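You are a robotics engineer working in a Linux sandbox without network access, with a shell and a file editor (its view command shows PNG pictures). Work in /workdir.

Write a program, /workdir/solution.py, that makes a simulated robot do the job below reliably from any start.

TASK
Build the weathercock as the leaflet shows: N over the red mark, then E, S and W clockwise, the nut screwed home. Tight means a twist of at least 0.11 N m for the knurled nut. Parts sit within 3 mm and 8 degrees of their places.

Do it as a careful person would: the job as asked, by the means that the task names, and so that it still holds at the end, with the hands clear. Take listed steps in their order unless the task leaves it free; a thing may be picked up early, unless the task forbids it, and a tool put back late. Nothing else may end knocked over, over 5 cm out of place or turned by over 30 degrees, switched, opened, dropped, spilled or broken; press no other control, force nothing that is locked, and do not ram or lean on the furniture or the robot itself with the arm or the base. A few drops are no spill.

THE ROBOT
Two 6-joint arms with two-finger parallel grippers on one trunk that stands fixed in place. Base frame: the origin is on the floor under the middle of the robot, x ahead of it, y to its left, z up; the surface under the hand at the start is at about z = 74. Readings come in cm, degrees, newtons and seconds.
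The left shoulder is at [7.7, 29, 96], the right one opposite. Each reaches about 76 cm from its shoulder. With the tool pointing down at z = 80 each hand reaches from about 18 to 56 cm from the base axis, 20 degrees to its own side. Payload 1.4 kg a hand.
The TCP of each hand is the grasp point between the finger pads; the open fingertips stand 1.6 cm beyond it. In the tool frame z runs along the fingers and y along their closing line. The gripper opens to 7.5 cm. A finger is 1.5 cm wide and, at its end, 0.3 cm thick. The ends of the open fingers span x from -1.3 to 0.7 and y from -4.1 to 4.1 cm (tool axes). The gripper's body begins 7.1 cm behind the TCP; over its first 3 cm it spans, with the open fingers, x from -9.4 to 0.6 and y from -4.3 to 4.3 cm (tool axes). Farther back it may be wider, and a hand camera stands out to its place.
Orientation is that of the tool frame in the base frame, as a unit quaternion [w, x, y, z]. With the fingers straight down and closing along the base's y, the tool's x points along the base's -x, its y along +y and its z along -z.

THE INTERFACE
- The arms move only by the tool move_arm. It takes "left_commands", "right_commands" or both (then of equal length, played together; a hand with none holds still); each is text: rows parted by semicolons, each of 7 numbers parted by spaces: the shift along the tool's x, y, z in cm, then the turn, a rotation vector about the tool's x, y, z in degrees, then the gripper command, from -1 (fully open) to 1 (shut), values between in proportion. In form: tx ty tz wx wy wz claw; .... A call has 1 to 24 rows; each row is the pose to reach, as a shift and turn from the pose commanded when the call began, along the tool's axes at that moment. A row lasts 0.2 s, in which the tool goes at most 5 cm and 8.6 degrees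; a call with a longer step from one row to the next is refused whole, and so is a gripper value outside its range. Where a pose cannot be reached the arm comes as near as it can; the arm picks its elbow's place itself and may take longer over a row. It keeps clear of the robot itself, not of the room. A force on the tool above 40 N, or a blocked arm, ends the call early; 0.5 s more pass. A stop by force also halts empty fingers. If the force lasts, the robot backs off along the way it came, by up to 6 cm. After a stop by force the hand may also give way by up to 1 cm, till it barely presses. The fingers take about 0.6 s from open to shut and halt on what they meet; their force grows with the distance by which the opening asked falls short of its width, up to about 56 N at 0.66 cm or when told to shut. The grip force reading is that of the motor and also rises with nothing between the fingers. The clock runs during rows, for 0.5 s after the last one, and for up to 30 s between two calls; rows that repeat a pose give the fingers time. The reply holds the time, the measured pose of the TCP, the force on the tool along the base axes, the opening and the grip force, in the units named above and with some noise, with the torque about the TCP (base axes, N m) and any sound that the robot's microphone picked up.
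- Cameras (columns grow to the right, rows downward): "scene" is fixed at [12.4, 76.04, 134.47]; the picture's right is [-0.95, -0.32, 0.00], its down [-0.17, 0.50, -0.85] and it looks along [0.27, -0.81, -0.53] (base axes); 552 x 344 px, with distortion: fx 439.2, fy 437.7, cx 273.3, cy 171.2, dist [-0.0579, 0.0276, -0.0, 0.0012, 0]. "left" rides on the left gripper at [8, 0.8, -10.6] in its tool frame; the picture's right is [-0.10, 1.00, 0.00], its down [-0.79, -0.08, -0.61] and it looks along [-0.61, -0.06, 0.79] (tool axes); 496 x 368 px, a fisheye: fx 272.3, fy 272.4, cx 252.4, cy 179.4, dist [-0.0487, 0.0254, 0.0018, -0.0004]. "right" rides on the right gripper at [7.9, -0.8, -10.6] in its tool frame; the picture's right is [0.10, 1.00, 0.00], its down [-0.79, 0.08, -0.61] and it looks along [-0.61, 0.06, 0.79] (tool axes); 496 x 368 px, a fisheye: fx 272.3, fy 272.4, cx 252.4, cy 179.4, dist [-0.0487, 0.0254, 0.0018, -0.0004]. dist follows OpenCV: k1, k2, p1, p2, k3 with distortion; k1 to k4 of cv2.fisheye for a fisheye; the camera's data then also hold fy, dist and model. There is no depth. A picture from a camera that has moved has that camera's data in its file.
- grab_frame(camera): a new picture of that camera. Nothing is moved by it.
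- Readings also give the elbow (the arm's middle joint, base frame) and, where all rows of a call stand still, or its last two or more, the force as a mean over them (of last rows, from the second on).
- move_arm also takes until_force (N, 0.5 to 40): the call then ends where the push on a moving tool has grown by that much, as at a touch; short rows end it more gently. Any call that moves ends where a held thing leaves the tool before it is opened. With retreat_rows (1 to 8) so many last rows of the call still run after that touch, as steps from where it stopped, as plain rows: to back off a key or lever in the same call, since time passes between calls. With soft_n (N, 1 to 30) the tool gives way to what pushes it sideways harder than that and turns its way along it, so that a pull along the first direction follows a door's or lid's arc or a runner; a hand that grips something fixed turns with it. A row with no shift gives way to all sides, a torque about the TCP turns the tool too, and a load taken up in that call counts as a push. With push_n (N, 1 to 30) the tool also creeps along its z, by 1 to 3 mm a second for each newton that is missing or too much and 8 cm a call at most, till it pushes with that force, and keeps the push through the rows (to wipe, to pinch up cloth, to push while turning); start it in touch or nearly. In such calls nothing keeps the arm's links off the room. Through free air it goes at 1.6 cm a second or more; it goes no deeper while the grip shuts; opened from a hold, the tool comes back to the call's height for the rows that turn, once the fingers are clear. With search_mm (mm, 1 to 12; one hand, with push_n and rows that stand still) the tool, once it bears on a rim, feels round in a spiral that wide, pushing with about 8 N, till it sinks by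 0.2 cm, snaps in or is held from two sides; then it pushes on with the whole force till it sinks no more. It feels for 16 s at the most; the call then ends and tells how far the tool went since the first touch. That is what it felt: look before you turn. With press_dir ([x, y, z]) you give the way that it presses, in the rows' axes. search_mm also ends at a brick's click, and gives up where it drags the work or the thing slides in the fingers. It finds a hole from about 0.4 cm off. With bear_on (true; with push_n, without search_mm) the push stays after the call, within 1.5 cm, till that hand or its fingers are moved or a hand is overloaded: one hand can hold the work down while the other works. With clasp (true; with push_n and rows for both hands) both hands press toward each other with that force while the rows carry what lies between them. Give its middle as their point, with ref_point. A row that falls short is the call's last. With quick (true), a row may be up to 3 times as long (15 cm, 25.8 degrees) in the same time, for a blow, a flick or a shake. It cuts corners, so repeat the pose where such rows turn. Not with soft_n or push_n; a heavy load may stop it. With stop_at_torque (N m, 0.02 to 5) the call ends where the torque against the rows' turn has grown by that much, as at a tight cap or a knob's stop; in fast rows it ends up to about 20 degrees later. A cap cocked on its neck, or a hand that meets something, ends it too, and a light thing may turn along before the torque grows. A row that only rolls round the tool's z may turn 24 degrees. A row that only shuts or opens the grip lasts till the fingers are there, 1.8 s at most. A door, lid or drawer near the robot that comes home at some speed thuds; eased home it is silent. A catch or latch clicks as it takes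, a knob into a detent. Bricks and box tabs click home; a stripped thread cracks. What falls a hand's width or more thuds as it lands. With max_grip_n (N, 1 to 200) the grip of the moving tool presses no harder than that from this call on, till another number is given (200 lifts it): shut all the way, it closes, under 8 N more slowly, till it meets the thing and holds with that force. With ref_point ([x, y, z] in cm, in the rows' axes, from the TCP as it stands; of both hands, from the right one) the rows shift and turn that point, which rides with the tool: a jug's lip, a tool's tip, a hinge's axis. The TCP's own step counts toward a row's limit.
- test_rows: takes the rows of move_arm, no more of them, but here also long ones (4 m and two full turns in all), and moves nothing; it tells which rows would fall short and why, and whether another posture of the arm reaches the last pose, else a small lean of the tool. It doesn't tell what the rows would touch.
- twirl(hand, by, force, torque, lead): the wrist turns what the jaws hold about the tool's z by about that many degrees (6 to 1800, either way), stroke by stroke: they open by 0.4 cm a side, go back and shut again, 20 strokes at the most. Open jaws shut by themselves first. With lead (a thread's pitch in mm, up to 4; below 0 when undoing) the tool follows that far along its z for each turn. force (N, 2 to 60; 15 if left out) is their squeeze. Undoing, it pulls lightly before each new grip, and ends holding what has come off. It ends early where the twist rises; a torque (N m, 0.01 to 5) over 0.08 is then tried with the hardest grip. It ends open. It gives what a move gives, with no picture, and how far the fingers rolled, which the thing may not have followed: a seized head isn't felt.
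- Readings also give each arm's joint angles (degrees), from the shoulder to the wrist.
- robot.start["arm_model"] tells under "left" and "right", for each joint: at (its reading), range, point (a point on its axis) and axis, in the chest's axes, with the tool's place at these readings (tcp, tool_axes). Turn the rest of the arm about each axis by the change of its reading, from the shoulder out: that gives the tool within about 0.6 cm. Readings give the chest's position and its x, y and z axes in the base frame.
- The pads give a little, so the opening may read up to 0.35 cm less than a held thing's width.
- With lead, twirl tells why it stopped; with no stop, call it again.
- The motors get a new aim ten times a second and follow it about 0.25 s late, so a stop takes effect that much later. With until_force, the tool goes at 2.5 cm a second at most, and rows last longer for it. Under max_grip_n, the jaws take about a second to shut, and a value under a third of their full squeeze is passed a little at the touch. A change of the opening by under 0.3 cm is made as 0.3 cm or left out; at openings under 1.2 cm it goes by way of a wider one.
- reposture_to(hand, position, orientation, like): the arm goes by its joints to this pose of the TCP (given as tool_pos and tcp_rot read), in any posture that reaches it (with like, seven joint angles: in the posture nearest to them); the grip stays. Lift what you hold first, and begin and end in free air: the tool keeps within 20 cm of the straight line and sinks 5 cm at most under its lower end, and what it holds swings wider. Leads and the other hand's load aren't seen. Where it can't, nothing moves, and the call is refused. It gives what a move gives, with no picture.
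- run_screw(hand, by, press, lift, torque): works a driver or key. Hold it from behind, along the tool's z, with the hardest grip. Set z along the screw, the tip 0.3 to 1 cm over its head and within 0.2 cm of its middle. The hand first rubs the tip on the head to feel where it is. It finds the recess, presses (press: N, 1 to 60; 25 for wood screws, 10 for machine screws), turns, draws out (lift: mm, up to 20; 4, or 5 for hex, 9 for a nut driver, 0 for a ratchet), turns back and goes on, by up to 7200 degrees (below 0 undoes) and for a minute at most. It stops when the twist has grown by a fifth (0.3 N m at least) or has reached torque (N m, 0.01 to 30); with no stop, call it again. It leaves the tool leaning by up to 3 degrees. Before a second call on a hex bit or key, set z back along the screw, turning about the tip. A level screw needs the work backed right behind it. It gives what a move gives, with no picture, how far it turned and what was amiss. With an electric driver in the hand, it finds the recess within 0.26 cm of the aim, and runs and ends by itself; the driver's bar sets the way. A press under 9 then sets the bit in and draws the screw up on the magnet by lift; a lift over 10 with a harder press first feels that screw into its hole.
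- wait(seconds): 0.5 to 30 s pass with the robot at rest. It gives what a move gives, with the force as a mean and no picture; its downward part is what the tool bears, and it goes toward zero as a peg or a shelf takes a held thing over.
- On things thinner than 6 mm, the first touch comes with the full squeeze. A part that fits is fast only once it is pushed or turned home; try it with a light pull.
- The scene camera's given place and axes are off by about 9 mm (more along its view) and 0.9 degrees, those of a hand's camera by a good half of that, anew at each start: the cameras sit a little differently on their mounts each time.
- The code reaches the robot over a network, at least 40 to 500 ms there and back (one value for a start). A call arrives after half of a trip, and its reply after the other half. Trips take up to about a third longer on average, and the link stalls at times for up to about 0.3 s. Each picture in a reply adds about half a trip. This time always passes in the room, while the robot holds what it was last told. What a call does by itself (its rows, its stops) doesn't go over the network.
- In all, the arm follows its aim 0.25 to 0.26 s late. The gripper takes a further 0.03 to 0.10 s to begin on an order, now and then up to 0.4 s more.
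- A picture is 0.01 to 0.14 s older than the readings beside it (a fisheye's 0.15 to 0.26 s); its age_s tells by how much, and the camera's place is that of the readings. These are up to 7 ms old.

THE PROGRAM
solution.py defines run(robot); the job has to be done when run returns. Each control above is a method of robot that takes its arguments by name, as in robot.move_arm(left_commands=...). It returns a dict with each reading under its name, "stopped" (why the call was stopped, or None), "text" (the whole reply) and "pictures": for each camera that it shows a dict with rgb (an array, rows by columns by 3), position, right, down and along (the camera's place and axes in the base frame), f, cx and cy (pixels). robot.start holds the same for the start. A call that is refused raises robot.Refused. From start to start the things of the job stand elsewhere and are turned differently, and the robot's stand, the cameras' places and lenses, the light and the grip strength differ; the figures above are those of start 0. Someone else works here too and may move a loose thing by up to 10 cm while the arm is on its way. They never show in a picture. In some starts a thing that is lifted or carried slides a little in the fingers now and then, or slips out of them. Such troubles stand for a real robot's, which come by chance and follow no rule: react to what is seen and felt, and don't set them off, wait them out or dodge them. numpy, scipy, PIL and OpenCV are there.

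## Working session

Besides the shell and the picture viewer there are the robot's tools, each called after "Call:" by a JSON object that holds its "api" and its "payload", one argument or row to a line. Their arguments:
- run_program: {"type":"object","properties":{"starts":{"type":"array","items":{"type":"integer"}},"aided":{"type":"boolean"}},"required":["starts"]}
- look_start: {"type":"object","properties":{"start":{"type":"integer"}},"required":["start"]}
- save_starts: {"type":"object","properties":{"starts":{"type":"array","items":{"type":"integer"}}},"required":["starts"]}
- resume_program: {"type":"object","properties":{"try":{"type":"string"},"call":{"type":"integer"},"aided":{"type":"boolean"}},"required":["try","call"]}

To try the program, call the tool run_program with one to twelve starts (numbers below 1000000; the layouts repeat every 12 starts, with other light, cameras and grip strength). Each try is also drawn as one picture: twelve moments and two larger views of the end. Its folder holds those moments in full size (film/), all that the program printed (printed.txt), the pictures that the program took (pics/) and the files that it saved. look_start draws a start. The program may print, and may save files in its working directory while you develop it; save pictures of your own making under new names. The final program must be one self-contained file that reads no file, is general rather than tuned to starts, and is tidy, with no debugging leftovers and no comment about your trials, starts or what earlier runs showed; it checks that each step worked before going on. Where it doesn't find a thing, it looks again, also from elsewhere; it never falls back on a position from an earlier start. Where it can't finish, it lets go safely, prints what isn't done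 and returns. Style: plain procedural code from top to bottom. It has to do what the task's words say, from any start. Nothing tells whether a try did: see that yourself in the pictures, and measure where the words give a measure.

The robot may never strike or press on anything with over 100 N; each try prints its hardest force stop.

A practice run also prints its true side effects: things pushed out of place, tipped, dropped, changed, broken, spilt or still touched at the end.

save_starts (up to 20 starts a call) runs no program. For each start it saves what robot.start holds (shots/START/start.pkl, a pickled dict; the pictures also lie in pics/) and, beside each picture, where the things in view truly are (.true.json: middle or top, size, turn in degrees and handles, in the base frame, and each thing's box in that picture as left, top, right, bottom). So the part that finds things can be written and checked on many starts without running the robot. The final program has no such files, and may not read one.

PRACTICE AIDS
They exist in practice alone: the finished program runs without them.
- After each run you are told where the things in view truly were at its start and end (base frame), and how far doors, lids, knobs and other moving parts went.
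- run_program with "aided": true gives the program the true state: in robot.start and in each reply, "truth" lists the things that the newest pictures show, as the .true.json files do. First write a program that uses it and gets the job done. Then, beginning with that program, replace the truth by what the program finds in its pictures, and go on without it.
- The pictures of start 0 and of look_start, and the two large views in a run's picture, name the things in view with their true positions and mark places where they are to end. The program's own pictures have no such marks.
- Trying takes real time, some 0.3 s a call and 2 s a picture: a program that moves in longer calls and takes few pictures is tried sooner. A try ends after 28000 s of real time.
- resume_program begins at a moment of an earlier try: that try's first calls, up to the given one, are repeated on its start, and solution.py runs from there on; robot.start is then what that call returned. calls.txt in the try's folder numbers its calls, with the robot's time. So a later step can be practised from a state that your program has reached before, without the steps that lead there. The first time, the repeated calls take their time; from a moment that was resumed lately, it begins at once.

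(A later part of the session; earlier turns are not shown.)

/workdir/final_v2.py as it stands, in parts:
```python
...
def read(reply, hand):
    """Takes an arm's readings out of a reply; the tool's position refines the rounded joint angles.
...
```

```bash
cd /workdir && sed -n 185,232p runs/038_start1019/calls.txt | tr '\n' ';'; python - <<'E'
import glob,os,cv2,numpy as np
ims=[]
for n in ['211_left','213_left','310_left','355_left','357_left','363_left']:
    im=cv2.resize(cv2.imread(f'runs/038_start1019/pics/{n}.png'),(496,368)); cv2.putText(im,n,(4,16),0,.5,(0,255,255),1); ims.append(im)
cv2.imwrite('v/a.png',np.vstack([np.hstack(ims[:3]),np.hstack(ims[3:])]))
E
ls runs/038_start1019/film; grep -n "^def " solution.py | tr '\n' ' '
```

```text
185 507.8 s move_arm;186 513.3 s move_arm;187 515.1 s move_arm;188 517.3 s move_arm;189 519.4 s move_arm;190 520.4 s move_arm;191 521.7 s move_arm;192 524.3 s move_arm;193 529.8 s move_arm;194 532.2 s move_arm;195 536.6 s move_arm;196 536.7 s grab_frame;197 542.2 s move_arm;198 543.0 s move_arm;199 543.0 s grab_frame;200 548.7 s move_arm;201 553.7 s move_arm;202 553.7 s grab_frame;203 559.5 s move_arm;204 563.9 s move_arm;205 564.0 s grab_frame;206 569.7 s move_arm;207 572.6 s move_arm;208 572.7 s grab_frame;209 578.4 s move_arm;210 583.8 s move_arm;211 585.5 s move_arm;212 585.6 s grab_frame;213 588.9 s move_arm;214 589.0 s grab_frame;215 594.7 s move_arm;216 600.1 s move_arm;217 600.8 s move_arm;218 600.9 s grab_frame;219 606.7 s move_arm;220 610.5 s move_arm;221 610.6 s grab_frame;222 615.9 s move_arm;223 616.0 s grab_frame;224 617.0 s move_arm;225 618.0 s move_arm;226 619.0 s move_arm;227 624.4 s move_arm;228 627.4 s move_arm;229 632.4 s move_arm;230 632.5 s grab_frame;231 638.0 s move_arm;232 638.1 s grab_frame;00_0s.png
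01_53s.png
02_105s.png
03_180s.png
04_312s.png
05_530s.png
06_733s.png
07_968s.png
08_1195s.png
09_1473s.png
10_1814s.png
11_2176s.png
27:def shift(x=0.0, y=0.0, z=0.0): 33:def turn(axis, angle): 42:def twist(step): 49:def untwist(pose): 53:def inverse(pose): 57:def carry(pose, points): 61:def about(point, move): 66:def length(vectors): 70:def unit(vectors): 74:def heading(vector): 78:def gap_between(a, b): 84:def differ(a, b, distance, angle): 89:def tool_pose(point, azimuth, tilt, roll=0.0): 107:def chain(hand, q): 120:def joint_axes(hand, frames): 125:def jacobian(hand, frames, point): 131:def joints_of(hand, poses): 148:def weight_torque(hand, q): 159:def sag(hand, q): 165:def true_chain(hand, q, play=0.0): 170:def rough_readings(hand, poses): 175:def readings_for(hand, pose): 181:def joint_room(hand, q): 196:def take_stance(hand, play): 202:def read(reply, hand): 219:def connect(robot): 227:def tool(hand): 232:def send(hand, aims, **options): 258:def friction(hand, q): 263:def follow(hand, path, push=0.0): 283:def relax(hand): 288:def push_down(hand, point, force): 293:def learn_bias(hand, share=1.0): 299:def eased(count): 304:def between(start, end, share): 308:def glide(hand, pose, speed=6.0): 315:def grip(hand, opening, force=200): 323:def miss_of(pose, goal): 328:def nudge(hand, point, move): 341:def settle(hand, pose, within): 353:def take_as_stated(start): 366:def bent(lens, angle): 371:def to_pixels(lens, points): 378:def to_rays(lens, pixels): 387:def project(view, points): 391:def cast(view, pixels, height=TABLE): 398:def sample(image, pixels): 403:def place_view(view): 410:def stances_now(): 414:def look(hand): 424:def block(xs, ys, zs): 428:def lathe(*profile, sides=24): 434:def square(*profile): 439:def plate(thickness, *outline): 444:def ball(radius, height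): 450:def strokes(*lines): 463:def convex(corners): 474:def make_shape(**pieces): 486:def bore(width, *heights, sides=16): 492:def outside(shape, points): 498:def skin(shape): 575:def finger_pieces(gap): 579:def fingers_shape(gap): 583:def gripper(gap): 597:def thing_pose(thing, stances): 604:def place_of(thing): 608:def bearers(thing): 613:def robot_pieces(stances): 621:def first_hits(scene, eye, points): 641:def in_picture(view, pixels, border=8): 647:def outline(shape, pose, view, scene): 675:def find_edges(view, pixels, ways, material, search): 695:def scene_of(view, others): 700:def trace(view, thing, scene, search): 719:def trace_misses(found): 727:def support(traces): 735:def fit(fitted, views, others=(), searches=(8, 4, 3), play=True): 786:def new_thing(name, pose, hand=None): 791:def loosen(thing, shifts, turns, axes=np.eye(4)): 807:def held_by(hand): 811:def padded(shape): 816:def bulk_of(thing): 821:def bulk_of_arm(hand): 826:def obstacles_for(hand): 832:def load_of(hand): 838:def separation(movers, obstacles, enough=8.0): 852:def height_of(shape, pose): 857:def clearance(hand, q, obstacles, gap=None, load=None, floor=True): 866:def find_path(hand, goal, margin): 914:def run_along(hand, corners): 928:def travel(hand, goal): 940:def approach(hand, pose, opening): 949:def park(hand): 965:def map_points(cells, height=TABLE): 971:def map_pixels(view, height=TABLE): 981:def table_grain(view): 994:def grain_spots(grain, good, bare, lines): 1016:def best_match(patch, window, firm): 1037:def match_grain(views, search, across): 1058:def spot_moves(view, pixels, heights): 1066:def calibration_moves(views): 1082:def adjust(views, matches, bare, state, coarse): 1123:def clear_pixels(view): 1132:def table_colour(view): 1138:def align_fingers(hand, views): 1146:def look_round(scatter=0.0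): 1166:def calibrate(views): 1197:def rest_pose(name, underside): 1208:def materials_of(view, colours): 1215:def material_cells(views): 1230:def rub_out(cells, thing): 1240:def probes(name, rest): 1258:def likely_poses(name, undersides, cells, count=4): 1282:def share_seen(view, points, scene): 1288:def sample_points(thing): 1293:def best_views(thing, views, count=8): 1299:def on_table(thing, shifts=0.5, yaw=6.0): 1305:def likeness(thing, views): 1332:def is_lost(thing): 1336:def lose(name): 1341:def worth(thing, views): 1346:def is_there(thing, views): 1351:def find(names, cells, views, fallen): 1370:def survey(views, fallen=False): 1396:def spins(step, end=360): 1421:def grasps_of(name, turning=False): 1437:def mark_tried(grasps, grasp): 1443:def symmetries(name): 1448:def seats_of(name): 1461:def entry_height(name): 1466:def free_spots(name): 1478:def start_stations(thing): 1492:def rest_stations(thing): 1510:def opening_for(grasp, kind): 1516:def rise_from(name, kind): 1520:def reach_costs(hand, name, stations, grasps): 1541:def room_at(hand, thing, station, grasp, obstacles): 1566:def present_grasp(thing): 1571:def cheapest_chain(thing, stations, obstacles, most): 1611:def loose_parts(but): 1615:def obstacles_to(name, built=(), alone=False): 1621:def plan(thing, obstacles, shun=None): 1638:def viewpoints(hand, target, distances): 1646:def observe(hand, points, eyes, shun): 1676:def tool_for(thing, pose): 1681:def gap_suits(hand, grasp): 1685:def refit_lying(thing, views): 1697:def think_again(thing, views): 1716:def pick_up(thing, hand, grasp, station): 1752:def refit_held(thing, views, slide=0.15, more=()): 1774:def lower(thing, goal, speed=4.0): 1784:def let_go(thing, kind): 1793:def put_down(thing, hand, grasp, station): 1810:def put_back(thing): 1823:def weathercock(slide=0.12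): 1833:def both_views(): 1837:def seat_of(thing, height=0.0): 1842:def nose_of(thing, pose): 1847:def off_seat(thing): 1851:def sight(thing): 1858:def next_aim(misses): 1867:def touch_down(thing, goal): 1881:def work_in(thing): 1893:def slide_home(thing): 1905:def work_home(thing): 1926:def eye_of(hand): 1930:def watch(thing, eyes): 1939:def leave_in_seat(thing): 1954:def insert(thing, hand, grasp, station): 1983:def nut_tool(azimuth): 1988:def widest_stroke(hand): 1999:def swing(hand, azimuth): 2007:def follow_nut(views): 2016:def turn_nut(hand, arc, idle): 2037:def screw_home(): 2069:def off_bearing(thing, pose): 2074:def likeliest_turn(thing, views): 2084:def find_bearings(): 2100:def best_stroke(thing, angle): 2118:def turn_vane(thing, hand, grasp, angle): 2145:def point_vanes(): 2161:def is_over_seat(thing, height): 2165:def withdraw(hand): 2177:def free_hands(): 2193:def take_stock(troubled): 2212:def make_way(thing, shun, patience): 2223:def bring(name, shun=None, patience=2): 2243:def clear_site(name): 2254:def order_of_arms(): 2265:def to_do(): 2273:def build(): 2288:def attempt(*actions): 2299:def run(robot): 
```

View /workdir/v/a.png

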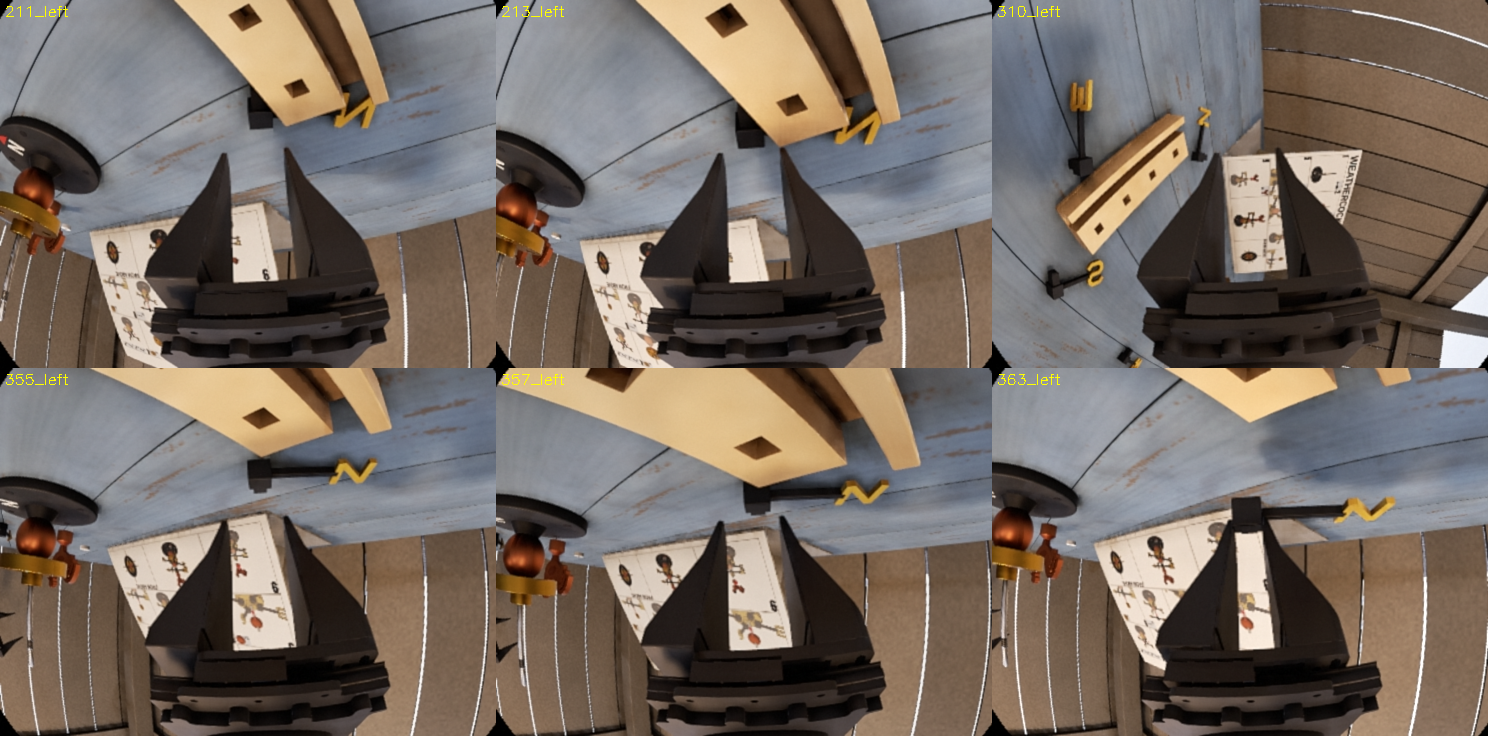

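```bash
cd /workdir && sed -n 165,196p runs/038_start1019/calls.txt | tr '\n' ';'; echo; for d in runs/035_start10*; do echo "$d: $(tr '\n' ' ' < $d/printed.txt | cut -c1-300)"; done; python - <<'E'
import cv2,numpy as np
ims=[]
for n in ['00_0s','04_312s','05_530s','06_733s','07_968s','11_2176s']:
    im=cv2.imread(f'runs/038_start1019/film/{n}.png'); h,w=im.shape[:2]
    im=im[int(h*.4):int(h*.85),int(w*.22):int(w*.58)]
    im=cv2.resize(im,(520,400),interpolation=cv2.INTER_CUBIC); cv2.putText(im,n,(4,16),0,.5,(0,255,255),1); ims.append(im)
cv2.imwrite('v/a.png',np.vstack([np.hstack(ims[:3]),np.hstack(ims[3:])]))
E
sed -n 1505,1572p solution.py; sed -n 1676,1752p solution.py
```

```text
165 444.4 s grab_frame;166 444.5 s grab_frame;167 450.2 s move_arm;168 452.8 s move_arm;169 477.9 s move_arm;170 483.6 s move_arm;171 489.0 s move_arm;172 492.6 s move_arm;173 492.7 s grab_frame;174 494.8 s move_arm;175 494.8 s grab_frame;176 496.7 s move_arm;177 497.7 s move_arm;178 498.7 s move_arm;179 499.7 s move_arm;180 500.7 s move_arm;181 501.7 s move_arm;182 503.1 s move_arm;183 505.8 s move_arm;184 506.8 s move_arm;185 507.8 s move_arm;186 513.3 s move_arm;187 515.1 s move_arm;188 517.3 s move_arm;189 519.4 s move_arm;190 520.4 s move_arm;191 521.7 s move_arm;192 524.3 s move_arm;193 529.8 s move_arm;194 532.2 s move_arm;195 536.6 s move_arm;196 536.7 s grab_frame;
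runs/035_start1002: Trouble: the left arm did not get there (stopped in row 7 (left hand): the held thing left the tool; the commanded pose is now the measured one). Trouble: the left arm did not get there (stopped in row 5 (left hand): the held thing left the tool; the commanded pose is now the measured one). The nut 
runs/035_start1003: Trouble: the left arm did not get there (stopped in row 7 (left hand): the held thing left the tool; the commanded pose is now the measured one). Trouble: the left arm did not get there (stopped in row 7 (left hand): the held thing left the tool; the commanded pose is now the measured one). The nut 
runs/035_start1004: The nut is home; it held a twist of 0.25 N m. The weathercock is built. 
runs/035_start1005: Trouble: the large ball is not where it was. The nut is home; it held a twist of 0.23 N m. The weathercock is built. 
runs/035_start1006: The nut is home; it held a twist of 0.25 N m. The weathercock is built. 
runs/035_start1007: The nut is home; it held a twist of 0.24 N m. The weathercock is built. 
runs/035_start1008: The nut is home; it held a twist of 0.22 N m. Trouble: the right arm did not get there (stopped in row 17 (right hand): the held thing left the tool; the commanded pose is now the measured one). The weathercock is built. 
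runs/035_start1009: The nut is home; it held a twist of 0.29 N m. The weathercock is built. 
runs/035_start1010: Trouble: the left arm did not get there (stopped in row 7 (left hand): the held thing left the tool; the commanded pose is now the measured one). Trouble: the left arm did not get there (stopped in row 7 (left hand): the held thing left the tool; the commanded pose is now the measured one). Trouble:
runs/035_start1011: Trouble: the right arm did not get there (stopped in row 15 (right hand): the held thing left the tool; the commanded pose is now the measured one). The nut is home; it held a twist of 0.32 N m. The weathercock is built. 
                      "pose": shift(*spot) @ turn("z", yaw) @ rest}
                     for k, spot in enumerate(free_spots(name)) for yaw in range(0, 360, 18)]
    return stations


def opening_for(grasp, kind):
    """How wide the fingers open round a part."""
    spare = {"skew": 3.0 if grasp["point"] == ROD else 6.0, "seat": 1.0}.get(kind, 1.4)
    return min(WIDEST, grasp["width"] + spare + grasp["wider"])


def rise_from(name, kind):
    return {"seat": entry_height(name) + ABOVE, "turn": 0}.get(kind, LIFT)


def reach_costs(hand, name, stations, grasps):
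    """For each station and grasp what the arm's posture costs there and above; endless where it cannot be had."""
    tools, points = np.array([grasp["pose"] for grasp in grasps]), np.array([grasp["point"] for grasp in grasps])
    corners = np.vstack([PALM_SHAPE["corners"], *finger_pieces(2.5)[:2]])
    grace = np.array([grasp.get("grace", 0) for grasp in grasps])
    costs = np.full((len(stations), len(grasps)), np.inf)
    for row, station in zip(costs, stations):
        upward = station["pose"][2] @ tools
        allowed = (upward[:, 2] < 0.1) & ((abs(upward[:, 1]) < 0.3) | (station["kind"] in ("seat", "turn")))
        allowed &= (points == station.get("point", points)).all(1)
        allowed[allowed] = (upward[allowed, :3] @ corners.T).min(1) + upward[allowed, 3] > TABLE + 0.08 - grace[allowed]
        poses = station["pose"] @ tools[allowed]
        ends = np.array([poses, shift(0, 0, rise_from(name, station["kind"])) @ poses, poses @ shift(0, 0, -grasps[0]["back"])])
        readings = rough_readings(hand, ends)
        room, stretch = joint_room(hand, readings).min(0), np.maximum(0, STRAIGHT + 32 - readings[..., 2].min(0))
        needed = {"rest": 8, "turn": 8, "seat": 5}.get(station["kind"], 1.5) - 10 * grace[allowed]
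        row[allowed] = np.where(room > needed, 12 / np.maximum(room, 1) + (stretch / 4) ** 2, np.inf)
        row += station["cost"]
    return costs + [5 + grasp["cost"] / 2 for grasp in grasps]


def room_at(hand, thing, station, grasp, obstacles):
    """The least clearance while the open hand comes to a station or leaves it, and while it lifts or lowers the part.

    A grasp that is yet to be made must leave room at the seat for the part to have swung a little between the pads.
    """
    name, kind, pose = thing["name"], station["kind"], station["pose"] @ grasp["pose"]
    gap, rise = opening_for(grasp, kind), rise_from(name, kind)
    itself = [(thing["shape"], thing["pose"] if kind == "skew" else station["pose"])]
    steps = [(pose @ shift(0, 0, -back), gap, itself) for back in np.arange(0, grasp["back"] + 0.1, BACK_OFF / 3)]
    steps += [(shift(0, 0, height) @ pose, grasp["width"], []) for height in np.linspace(rise, 1.5, math.ceil(rise / 2))]
    grace = grasp.get("grace", 0)
    if kind == "seat" and not grace:
        held_at = carry(inverse(grasp["pose"]), grasp["point"])
        steps += [(pose @ about(held_at, turn("y", swing)), grasp["width"], []) for swing in (-4, 4)]
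    least = 3 * height_of(gripper(gap), pose) - 0.15 + 3 * grace
    if kind in ("rest", "skew"):
        least = min(least, separation([(thing["shape"], station["pose"])], obstacles) - (0.2 if kind == "skew" else 1.5))
    for step, gap, more in steps:
        q = rough_readings(hand, step)
        if least < 0.1 or joint_room(hand, q) < 1:
            return -1.0
        least = min(least, clearance(hand, q, obstacles + more, gap, floor=False) + grace)
    return least


def present_grasp(thing):
    """The grasp in which a part is held now; since it is measured, it needs less margin."""
    return {**thing["grasp"], "pose": inverse(thing["pose"]), "grace": 0.35}


def cheapest_chain(thing, stations, obstacles, most):
    """Searches the graph of stations and grasps, testing for room only along the ways that look best."""
def tool_for(thing, pose):
    """The tool's pose that gives a held thing that pose."""
    return pose @ inverse(thing["pose"])


def gap_suits(hand, grasp):
    return max(0.25, grasp["width"] - 0.5) < arms[hand]["gap"] < grasp["width"] + 0.3


def refit_lying(thing, views):
    """Finds just where a thing lies; if it suits badly, the fit is begun anew from places round about."""
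    before, trials = thing["pose"], []
    for guess in [before] + [shift(*spin[:2, 0] / 2) @ before for spin in spins(60)]:
        thing["pose"] = guess
        fit([on_table(thing, 0.2, 3)], views, things.values())
        trials.append((thing["support"] - 0.03 * (guess is not before), thing["pose"]))
        if trials[0][0] > 0.62:
            break
    thing["support"], thing["pose"] = max(trials, key=lambda trial: trial[0])


def think_again(thing, views):
    """Tries from close by whether a thing is turned, turned over or another letter; tells whether it is."""
    name, others = thing["name"], [other for other in things.values() if other is not thing]
    if name in LETTERS:
        guesses = [(letter, flip) for letter in LETTERS for flip in (np.eye(4), about(ROD, turn("x", 180)))]
    else:
        guesses = [(name, spin) for spin in spins(15, 90) if name == "hub"]
    best, verdict = max(worth(thing, views) + 0.12, PLAINLY_THERE + 0.4), None
    for kind, change in guesses:
        rival = on_table({**thing, "shape": SHAPES[kind], "pose": thing["pose"] @ change}, 0.2, 3)
        fit([rival], views, others, play=False)
        if not things[kind]["on"] and worth(rival, views) > best:
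            best, verdict = worth(rival, views), (kind, rival["pose"])
    if verdict:
        thing["pose"] = things[verdict[0]]["pose"]
        things[verdict[0]]["pose"] = verdict[1]
    return bool(verdict)


def pick_up(thing, hand, grasp, station):
    """Looks at the thing closely on the way in, takes it, lifts it and looks how it sits in the fingers.

    If it lies a little otherwise than was thought, it is left for a new plan.
    """
    name, opening, views = thing["name"], opening_for(grasp, station["kind"]), []
    relative = inverse(thing["pose"]) @ station["pose"] @ grasp["pose"]
    approach(hand, thing["pose"] @ relative @ shift(0, 0, -grasp["back"]), opening)
    for back, ahead, speed in ((grasp["back"], 2.0, 6.0), (2.0, 0.0, 3.0)):
        learn_bias(hand, 0.5)
        views.append(look(hand))
        before = thing["pose"]
        refit_lying(thing, views)
        if len(views) == 1 and think_again(thing, views):
            return
        if not is_there(thing, views[-1:]):
            lose(name)
            raise Failed("the %s is not where it was" % name)
        if differ(thing["pose"], before, 1.0, 10):
            return glide(hand, tool(hand) @ shift(0, 0, back - grasp["back"]))
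        glide(hand, thing["pose"] @ relative @ shift(0, 0, -ahead), speed)
    pose = thing["pose"] @ relative
    settle(hand, pose, 0.12)
    mark_tried(grasps_of(name), grasp)
    grip(hand, 0.0)
    if not gap_suits(hand, grasp):
        grip(hand, opening)
        raise Failed("the fingers did not get the %s as planned" % name)
    held = inverse(tool(hand)) @ pose @ inverse(grasp["pose"])
    thing.update(hand=hand, grasp=grasp, pose=shift(0, -carry(held, grasp["point"])[1], 0) @ held,
                 pivot=np.array(grasp["point"], float), taken=tool(hand), leans=False, regrasp=False)
    glide(hand, shift(0, 0, LIFT) @ tool(hand))
    learn_bias(hand)
    refit_held(thing, [look(hand)], 0.4 if station["kind"] == "skew" else 0.15)


def refit_held(thing, views, slide=0.15, more=()):
```

View /workdir/v/a.png

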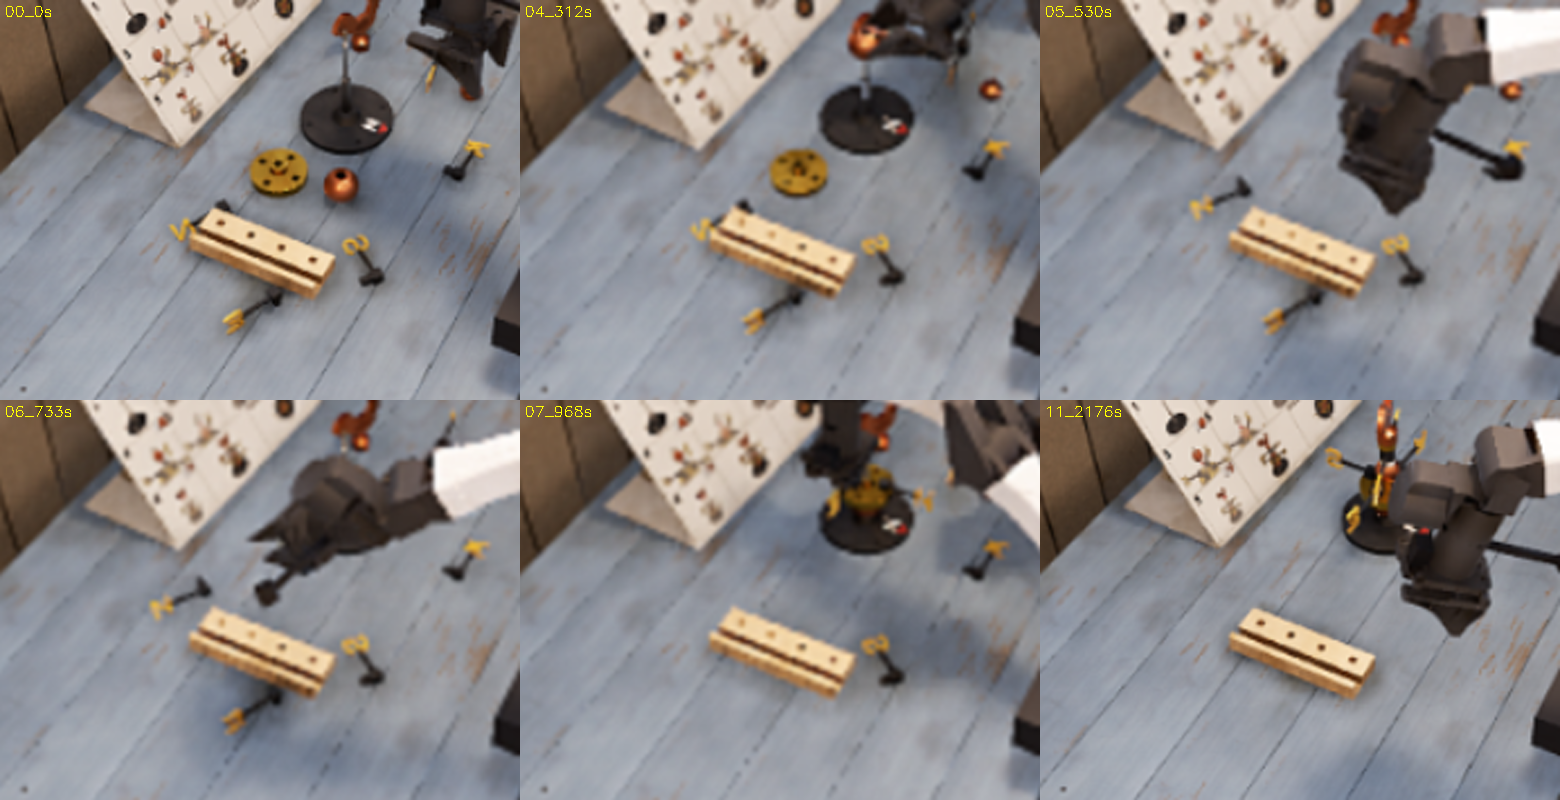

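```bash
cd /workdir && cmp solution.py final_v2.py && cat > solution.py <<'E'
def run(robot):
    print(robot.start["text"])
    for camera in ("left", "scene"):
        reply = robot.grab_frame(camera=camera)
        for thing in reply.get("truth", []):
            if any(word in str(thing) for word in ("north", "rack")):
                print(camera, thing)
E
```

```text
(no output)
```

Call:
{"api": "resume_program", "payload": {
  "try": "038_start1019",
  "call": 183,
  "aided": true
}}

```text
start 1019: the program ran to its end; ended at 506 s after 2 calls; force stops 1, the hardest at 40 N; side effects: vane north is still touched; picture: runs/039_start1019/film.png
truly, at the start (base frame, cm): large copper ball middle [47.4, 25.3, 76.3], turned -47.0 degrees; compass hub middle [57.6, 26.2, 75.5], turned 173.0 degrees; north arm middle [62.9, 39.2, 74.6], turned 61.0 degrees; east arm middle [47.8, 50.3, 75.8], turned 65.0 degrees; south arm middle [38.9, 35.1, 74.6], turned -37.0 degrees; west arm middle [33.5, 10.4, 74.6], turned -90.0 degrees; small copper ball middle [38.5, -3.0, 75.6], turned -31.0 degrees; bearing ring middle [67.7, -19.3, 74.4], turned -133.0 degrees; wind arrow middle [47.1, -10.9, 75.2], turned -79.0 degrees; copper cockerel middle [60.4, -5.4, 79.1], turned -114.0 degrees; knurled nut middle [37.9, -29.2, 74.6], turned -120.0 degrees; weathercock foot middle [54.0, 11.0, 83.8], turned -90.0 degrees
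truly, at the end (base frame, cm): large copper ball middle [54.0, 11.0, 78.7], turned -56.0 degrees; compass hub middle [54.0, 11.0, 82.5], turned -180.0 degrees; north arm middle [62.8, 39.1, 78.5], turned 58.0 degrees; east arm middle [47.8, 50.3, 75.8], turned 65.0 degrees; south arm middle [38.9, 35.1, 74.6], turned -37.0 degrees; west arm middle [33.5, 10.4, 74.6], turned -90.0 degrees; small copper ball middle [38.5, -3.0, 75.6], turned -31.0 degrees; bearing ring middle [67.7, -19.3, 74.4], turned -133.0 degrees; wind arrow middle [47.1, -10.9, 75.2], turned -79.0 degrees; copper cockerel middle [60.4, -5.4, 79.1], turned -114.0 degrees; knurled nut middle [37.9, -29.2, 74.6], turned -120.0 degrees; weathercock foot middle [54.0, 11.0, 83.8], turned -90.0 degrees; leaflet middle [82.5, 6.9, 87.3], turned -93.0 degrees
time: 505.8
left_tool_pos: [61.92, 36.07, 79.47]
left_tcp_rot: [0.191, 0.214, 0.953, -0.097]
left_contact_force: [2.8, 0.8, -4.2]
left_torque: [-0.05, 0.08, 0.02]
left_finger_gap: 1.49
left_gripper_force: 52.9
left_joint angles: [-9.3, 75.5, 0.0, 26.5, 61.1, 71.5, -31.9]
left_elbow: [33.19, 34.5, 102.61]
right_tool_pos: [27.59, -45.16, 102.13]
right_tcp_rot: [0.212, 0.292, 0.93, -0.068]
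right_contact_force: [0.8, -0.4, 0.3]
right_torque: [-0.01, 0.02, 0.03]
right_finger_gap: 7.5
right_gripper_force: 0.1
right_joint angles: [-35.0, -15.2, 0.0, 109.3, 60.2, 90.1, -0.2]
right_elbow: [2.0, -27.19, 121.5]
left joints allow a turn about the tool's z of: [80.0, -10.0]
chest position: [0.0, -0.01, 96.01]
chest axes: [[1.0, 0.0, -0.0001], [0.0, 1.0, -0.0001], [0.0001, 0.0001, 1.0]]
stops so far: 1, the hardest at 40 N
stopped in row 7 (left hand): the force on the tool passed its limit at 40 N (the readings are from after the stop); the commanded pose is now the measured one
left {'name': 'north arm', 'centre': [62.0, 39.0, 77.2], 'size': [8.9, 1.6, 4.2], 'yaw': 58.0, 'tilt': 94, 'foot_top_z': [76.0, 78.4]}
scene {'name': 'north arm', 'centre': [62.6, 39.0, 78.1], 'size': [8.9, 1.6, 4.2], 'yaw': 58.0, 'tilt': 93, 'foot_top_z': [77.0, 79.3]}
```

```bash
cd /workdir && cp solution.py probe.py && cp final_v2.py solution.py && md5sum solution.py && ls runs | tail -2
```

```text
75dd040e076a19717bcdcd34458fd06a  solution.py
038_start1022
039_start1019
```

```bash
cd /workdir && ls runs/039_start1019 runs/039_start1019/pics runs/039_start1019/film | head -60
```

```text
runs/039_start1019:
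calls.txt
film
film.png
pics
printed.txt
solution.py

runs/039_start1019/film:
00_0s.png
01_26s.png
02_44s.png
03_70s.png
04_98s.png
05_127s.png
06_159s.png
07_203s.png
08_281s.png
09_374s.png
10_439s.png
11_506s.png

runs/039_start1019/pics:
224_left.json
224_left.png
225_scene.json
225_scene.png
```

View /workdir/runs/039_start1019/film.png

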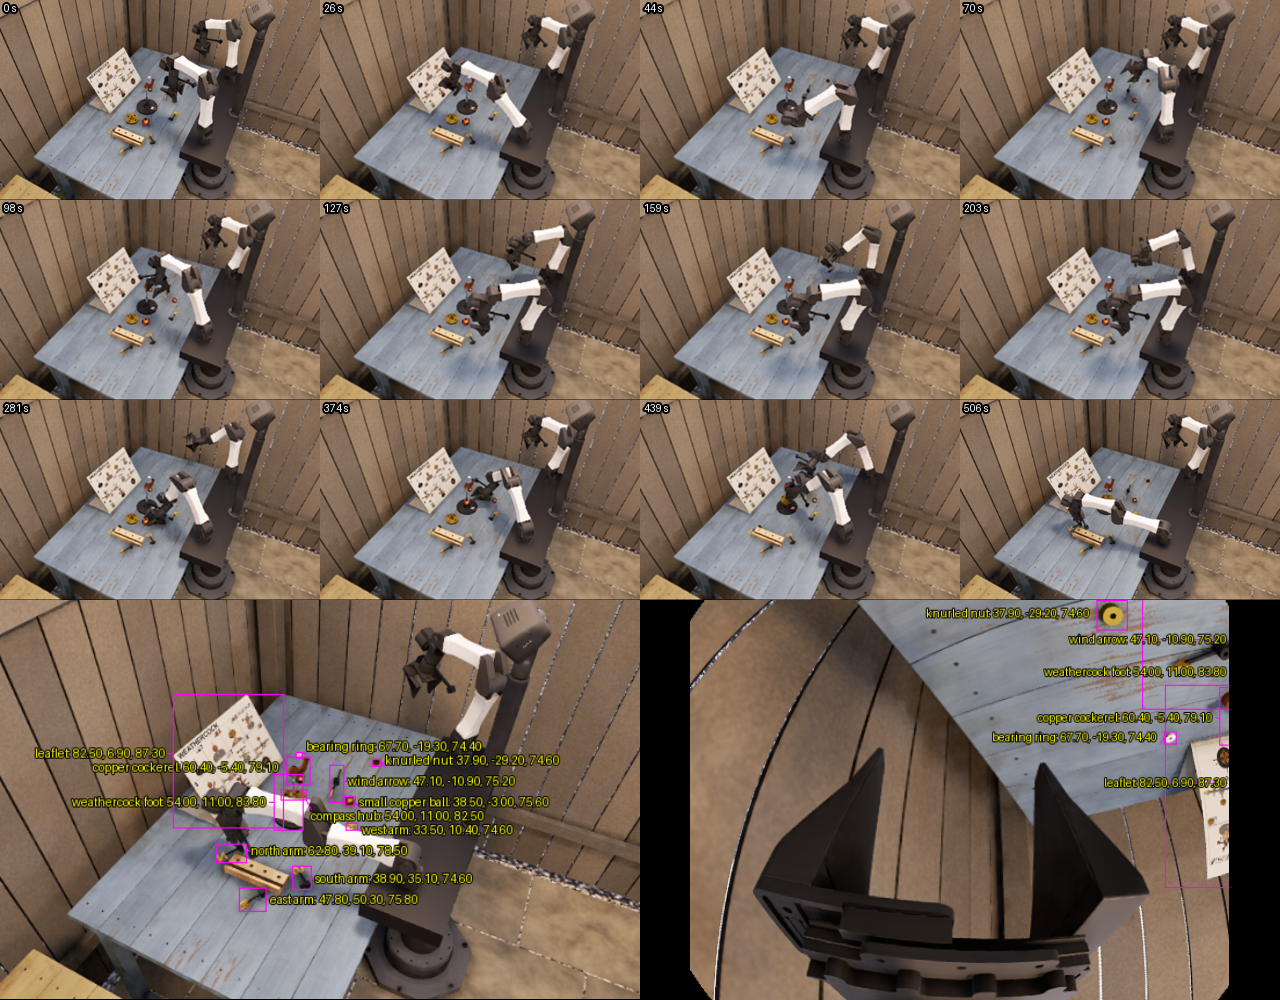

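View /workdir/runs/039_start1019/pics/224_left.png

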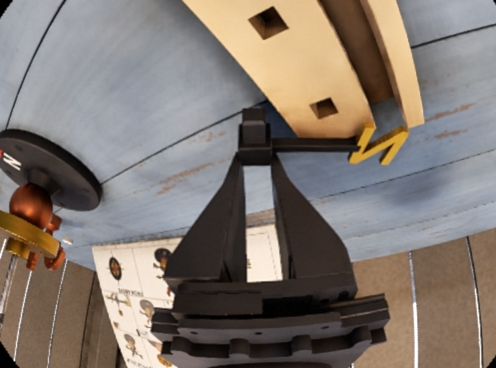

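```bash
cd /workdir && cmp solution.py final_v2.py && cmp solution.py runs/038_start1022/solution.py && python -c "import ast;ast.parse(open('solution.py').read());print('ok')" && grep -nE "open\(|pickle|imwrite|truth|np\.load|np\.save|import " solution.py
```

```text
ok
5:import functools
6:import itertools
7:import math
9:import cv2
10:import numpy as np
11:from scipy import optimize, sparse
12:from scipy.spatial import ConvexHull
13:from scipy.spatial.transform import Rotation
```

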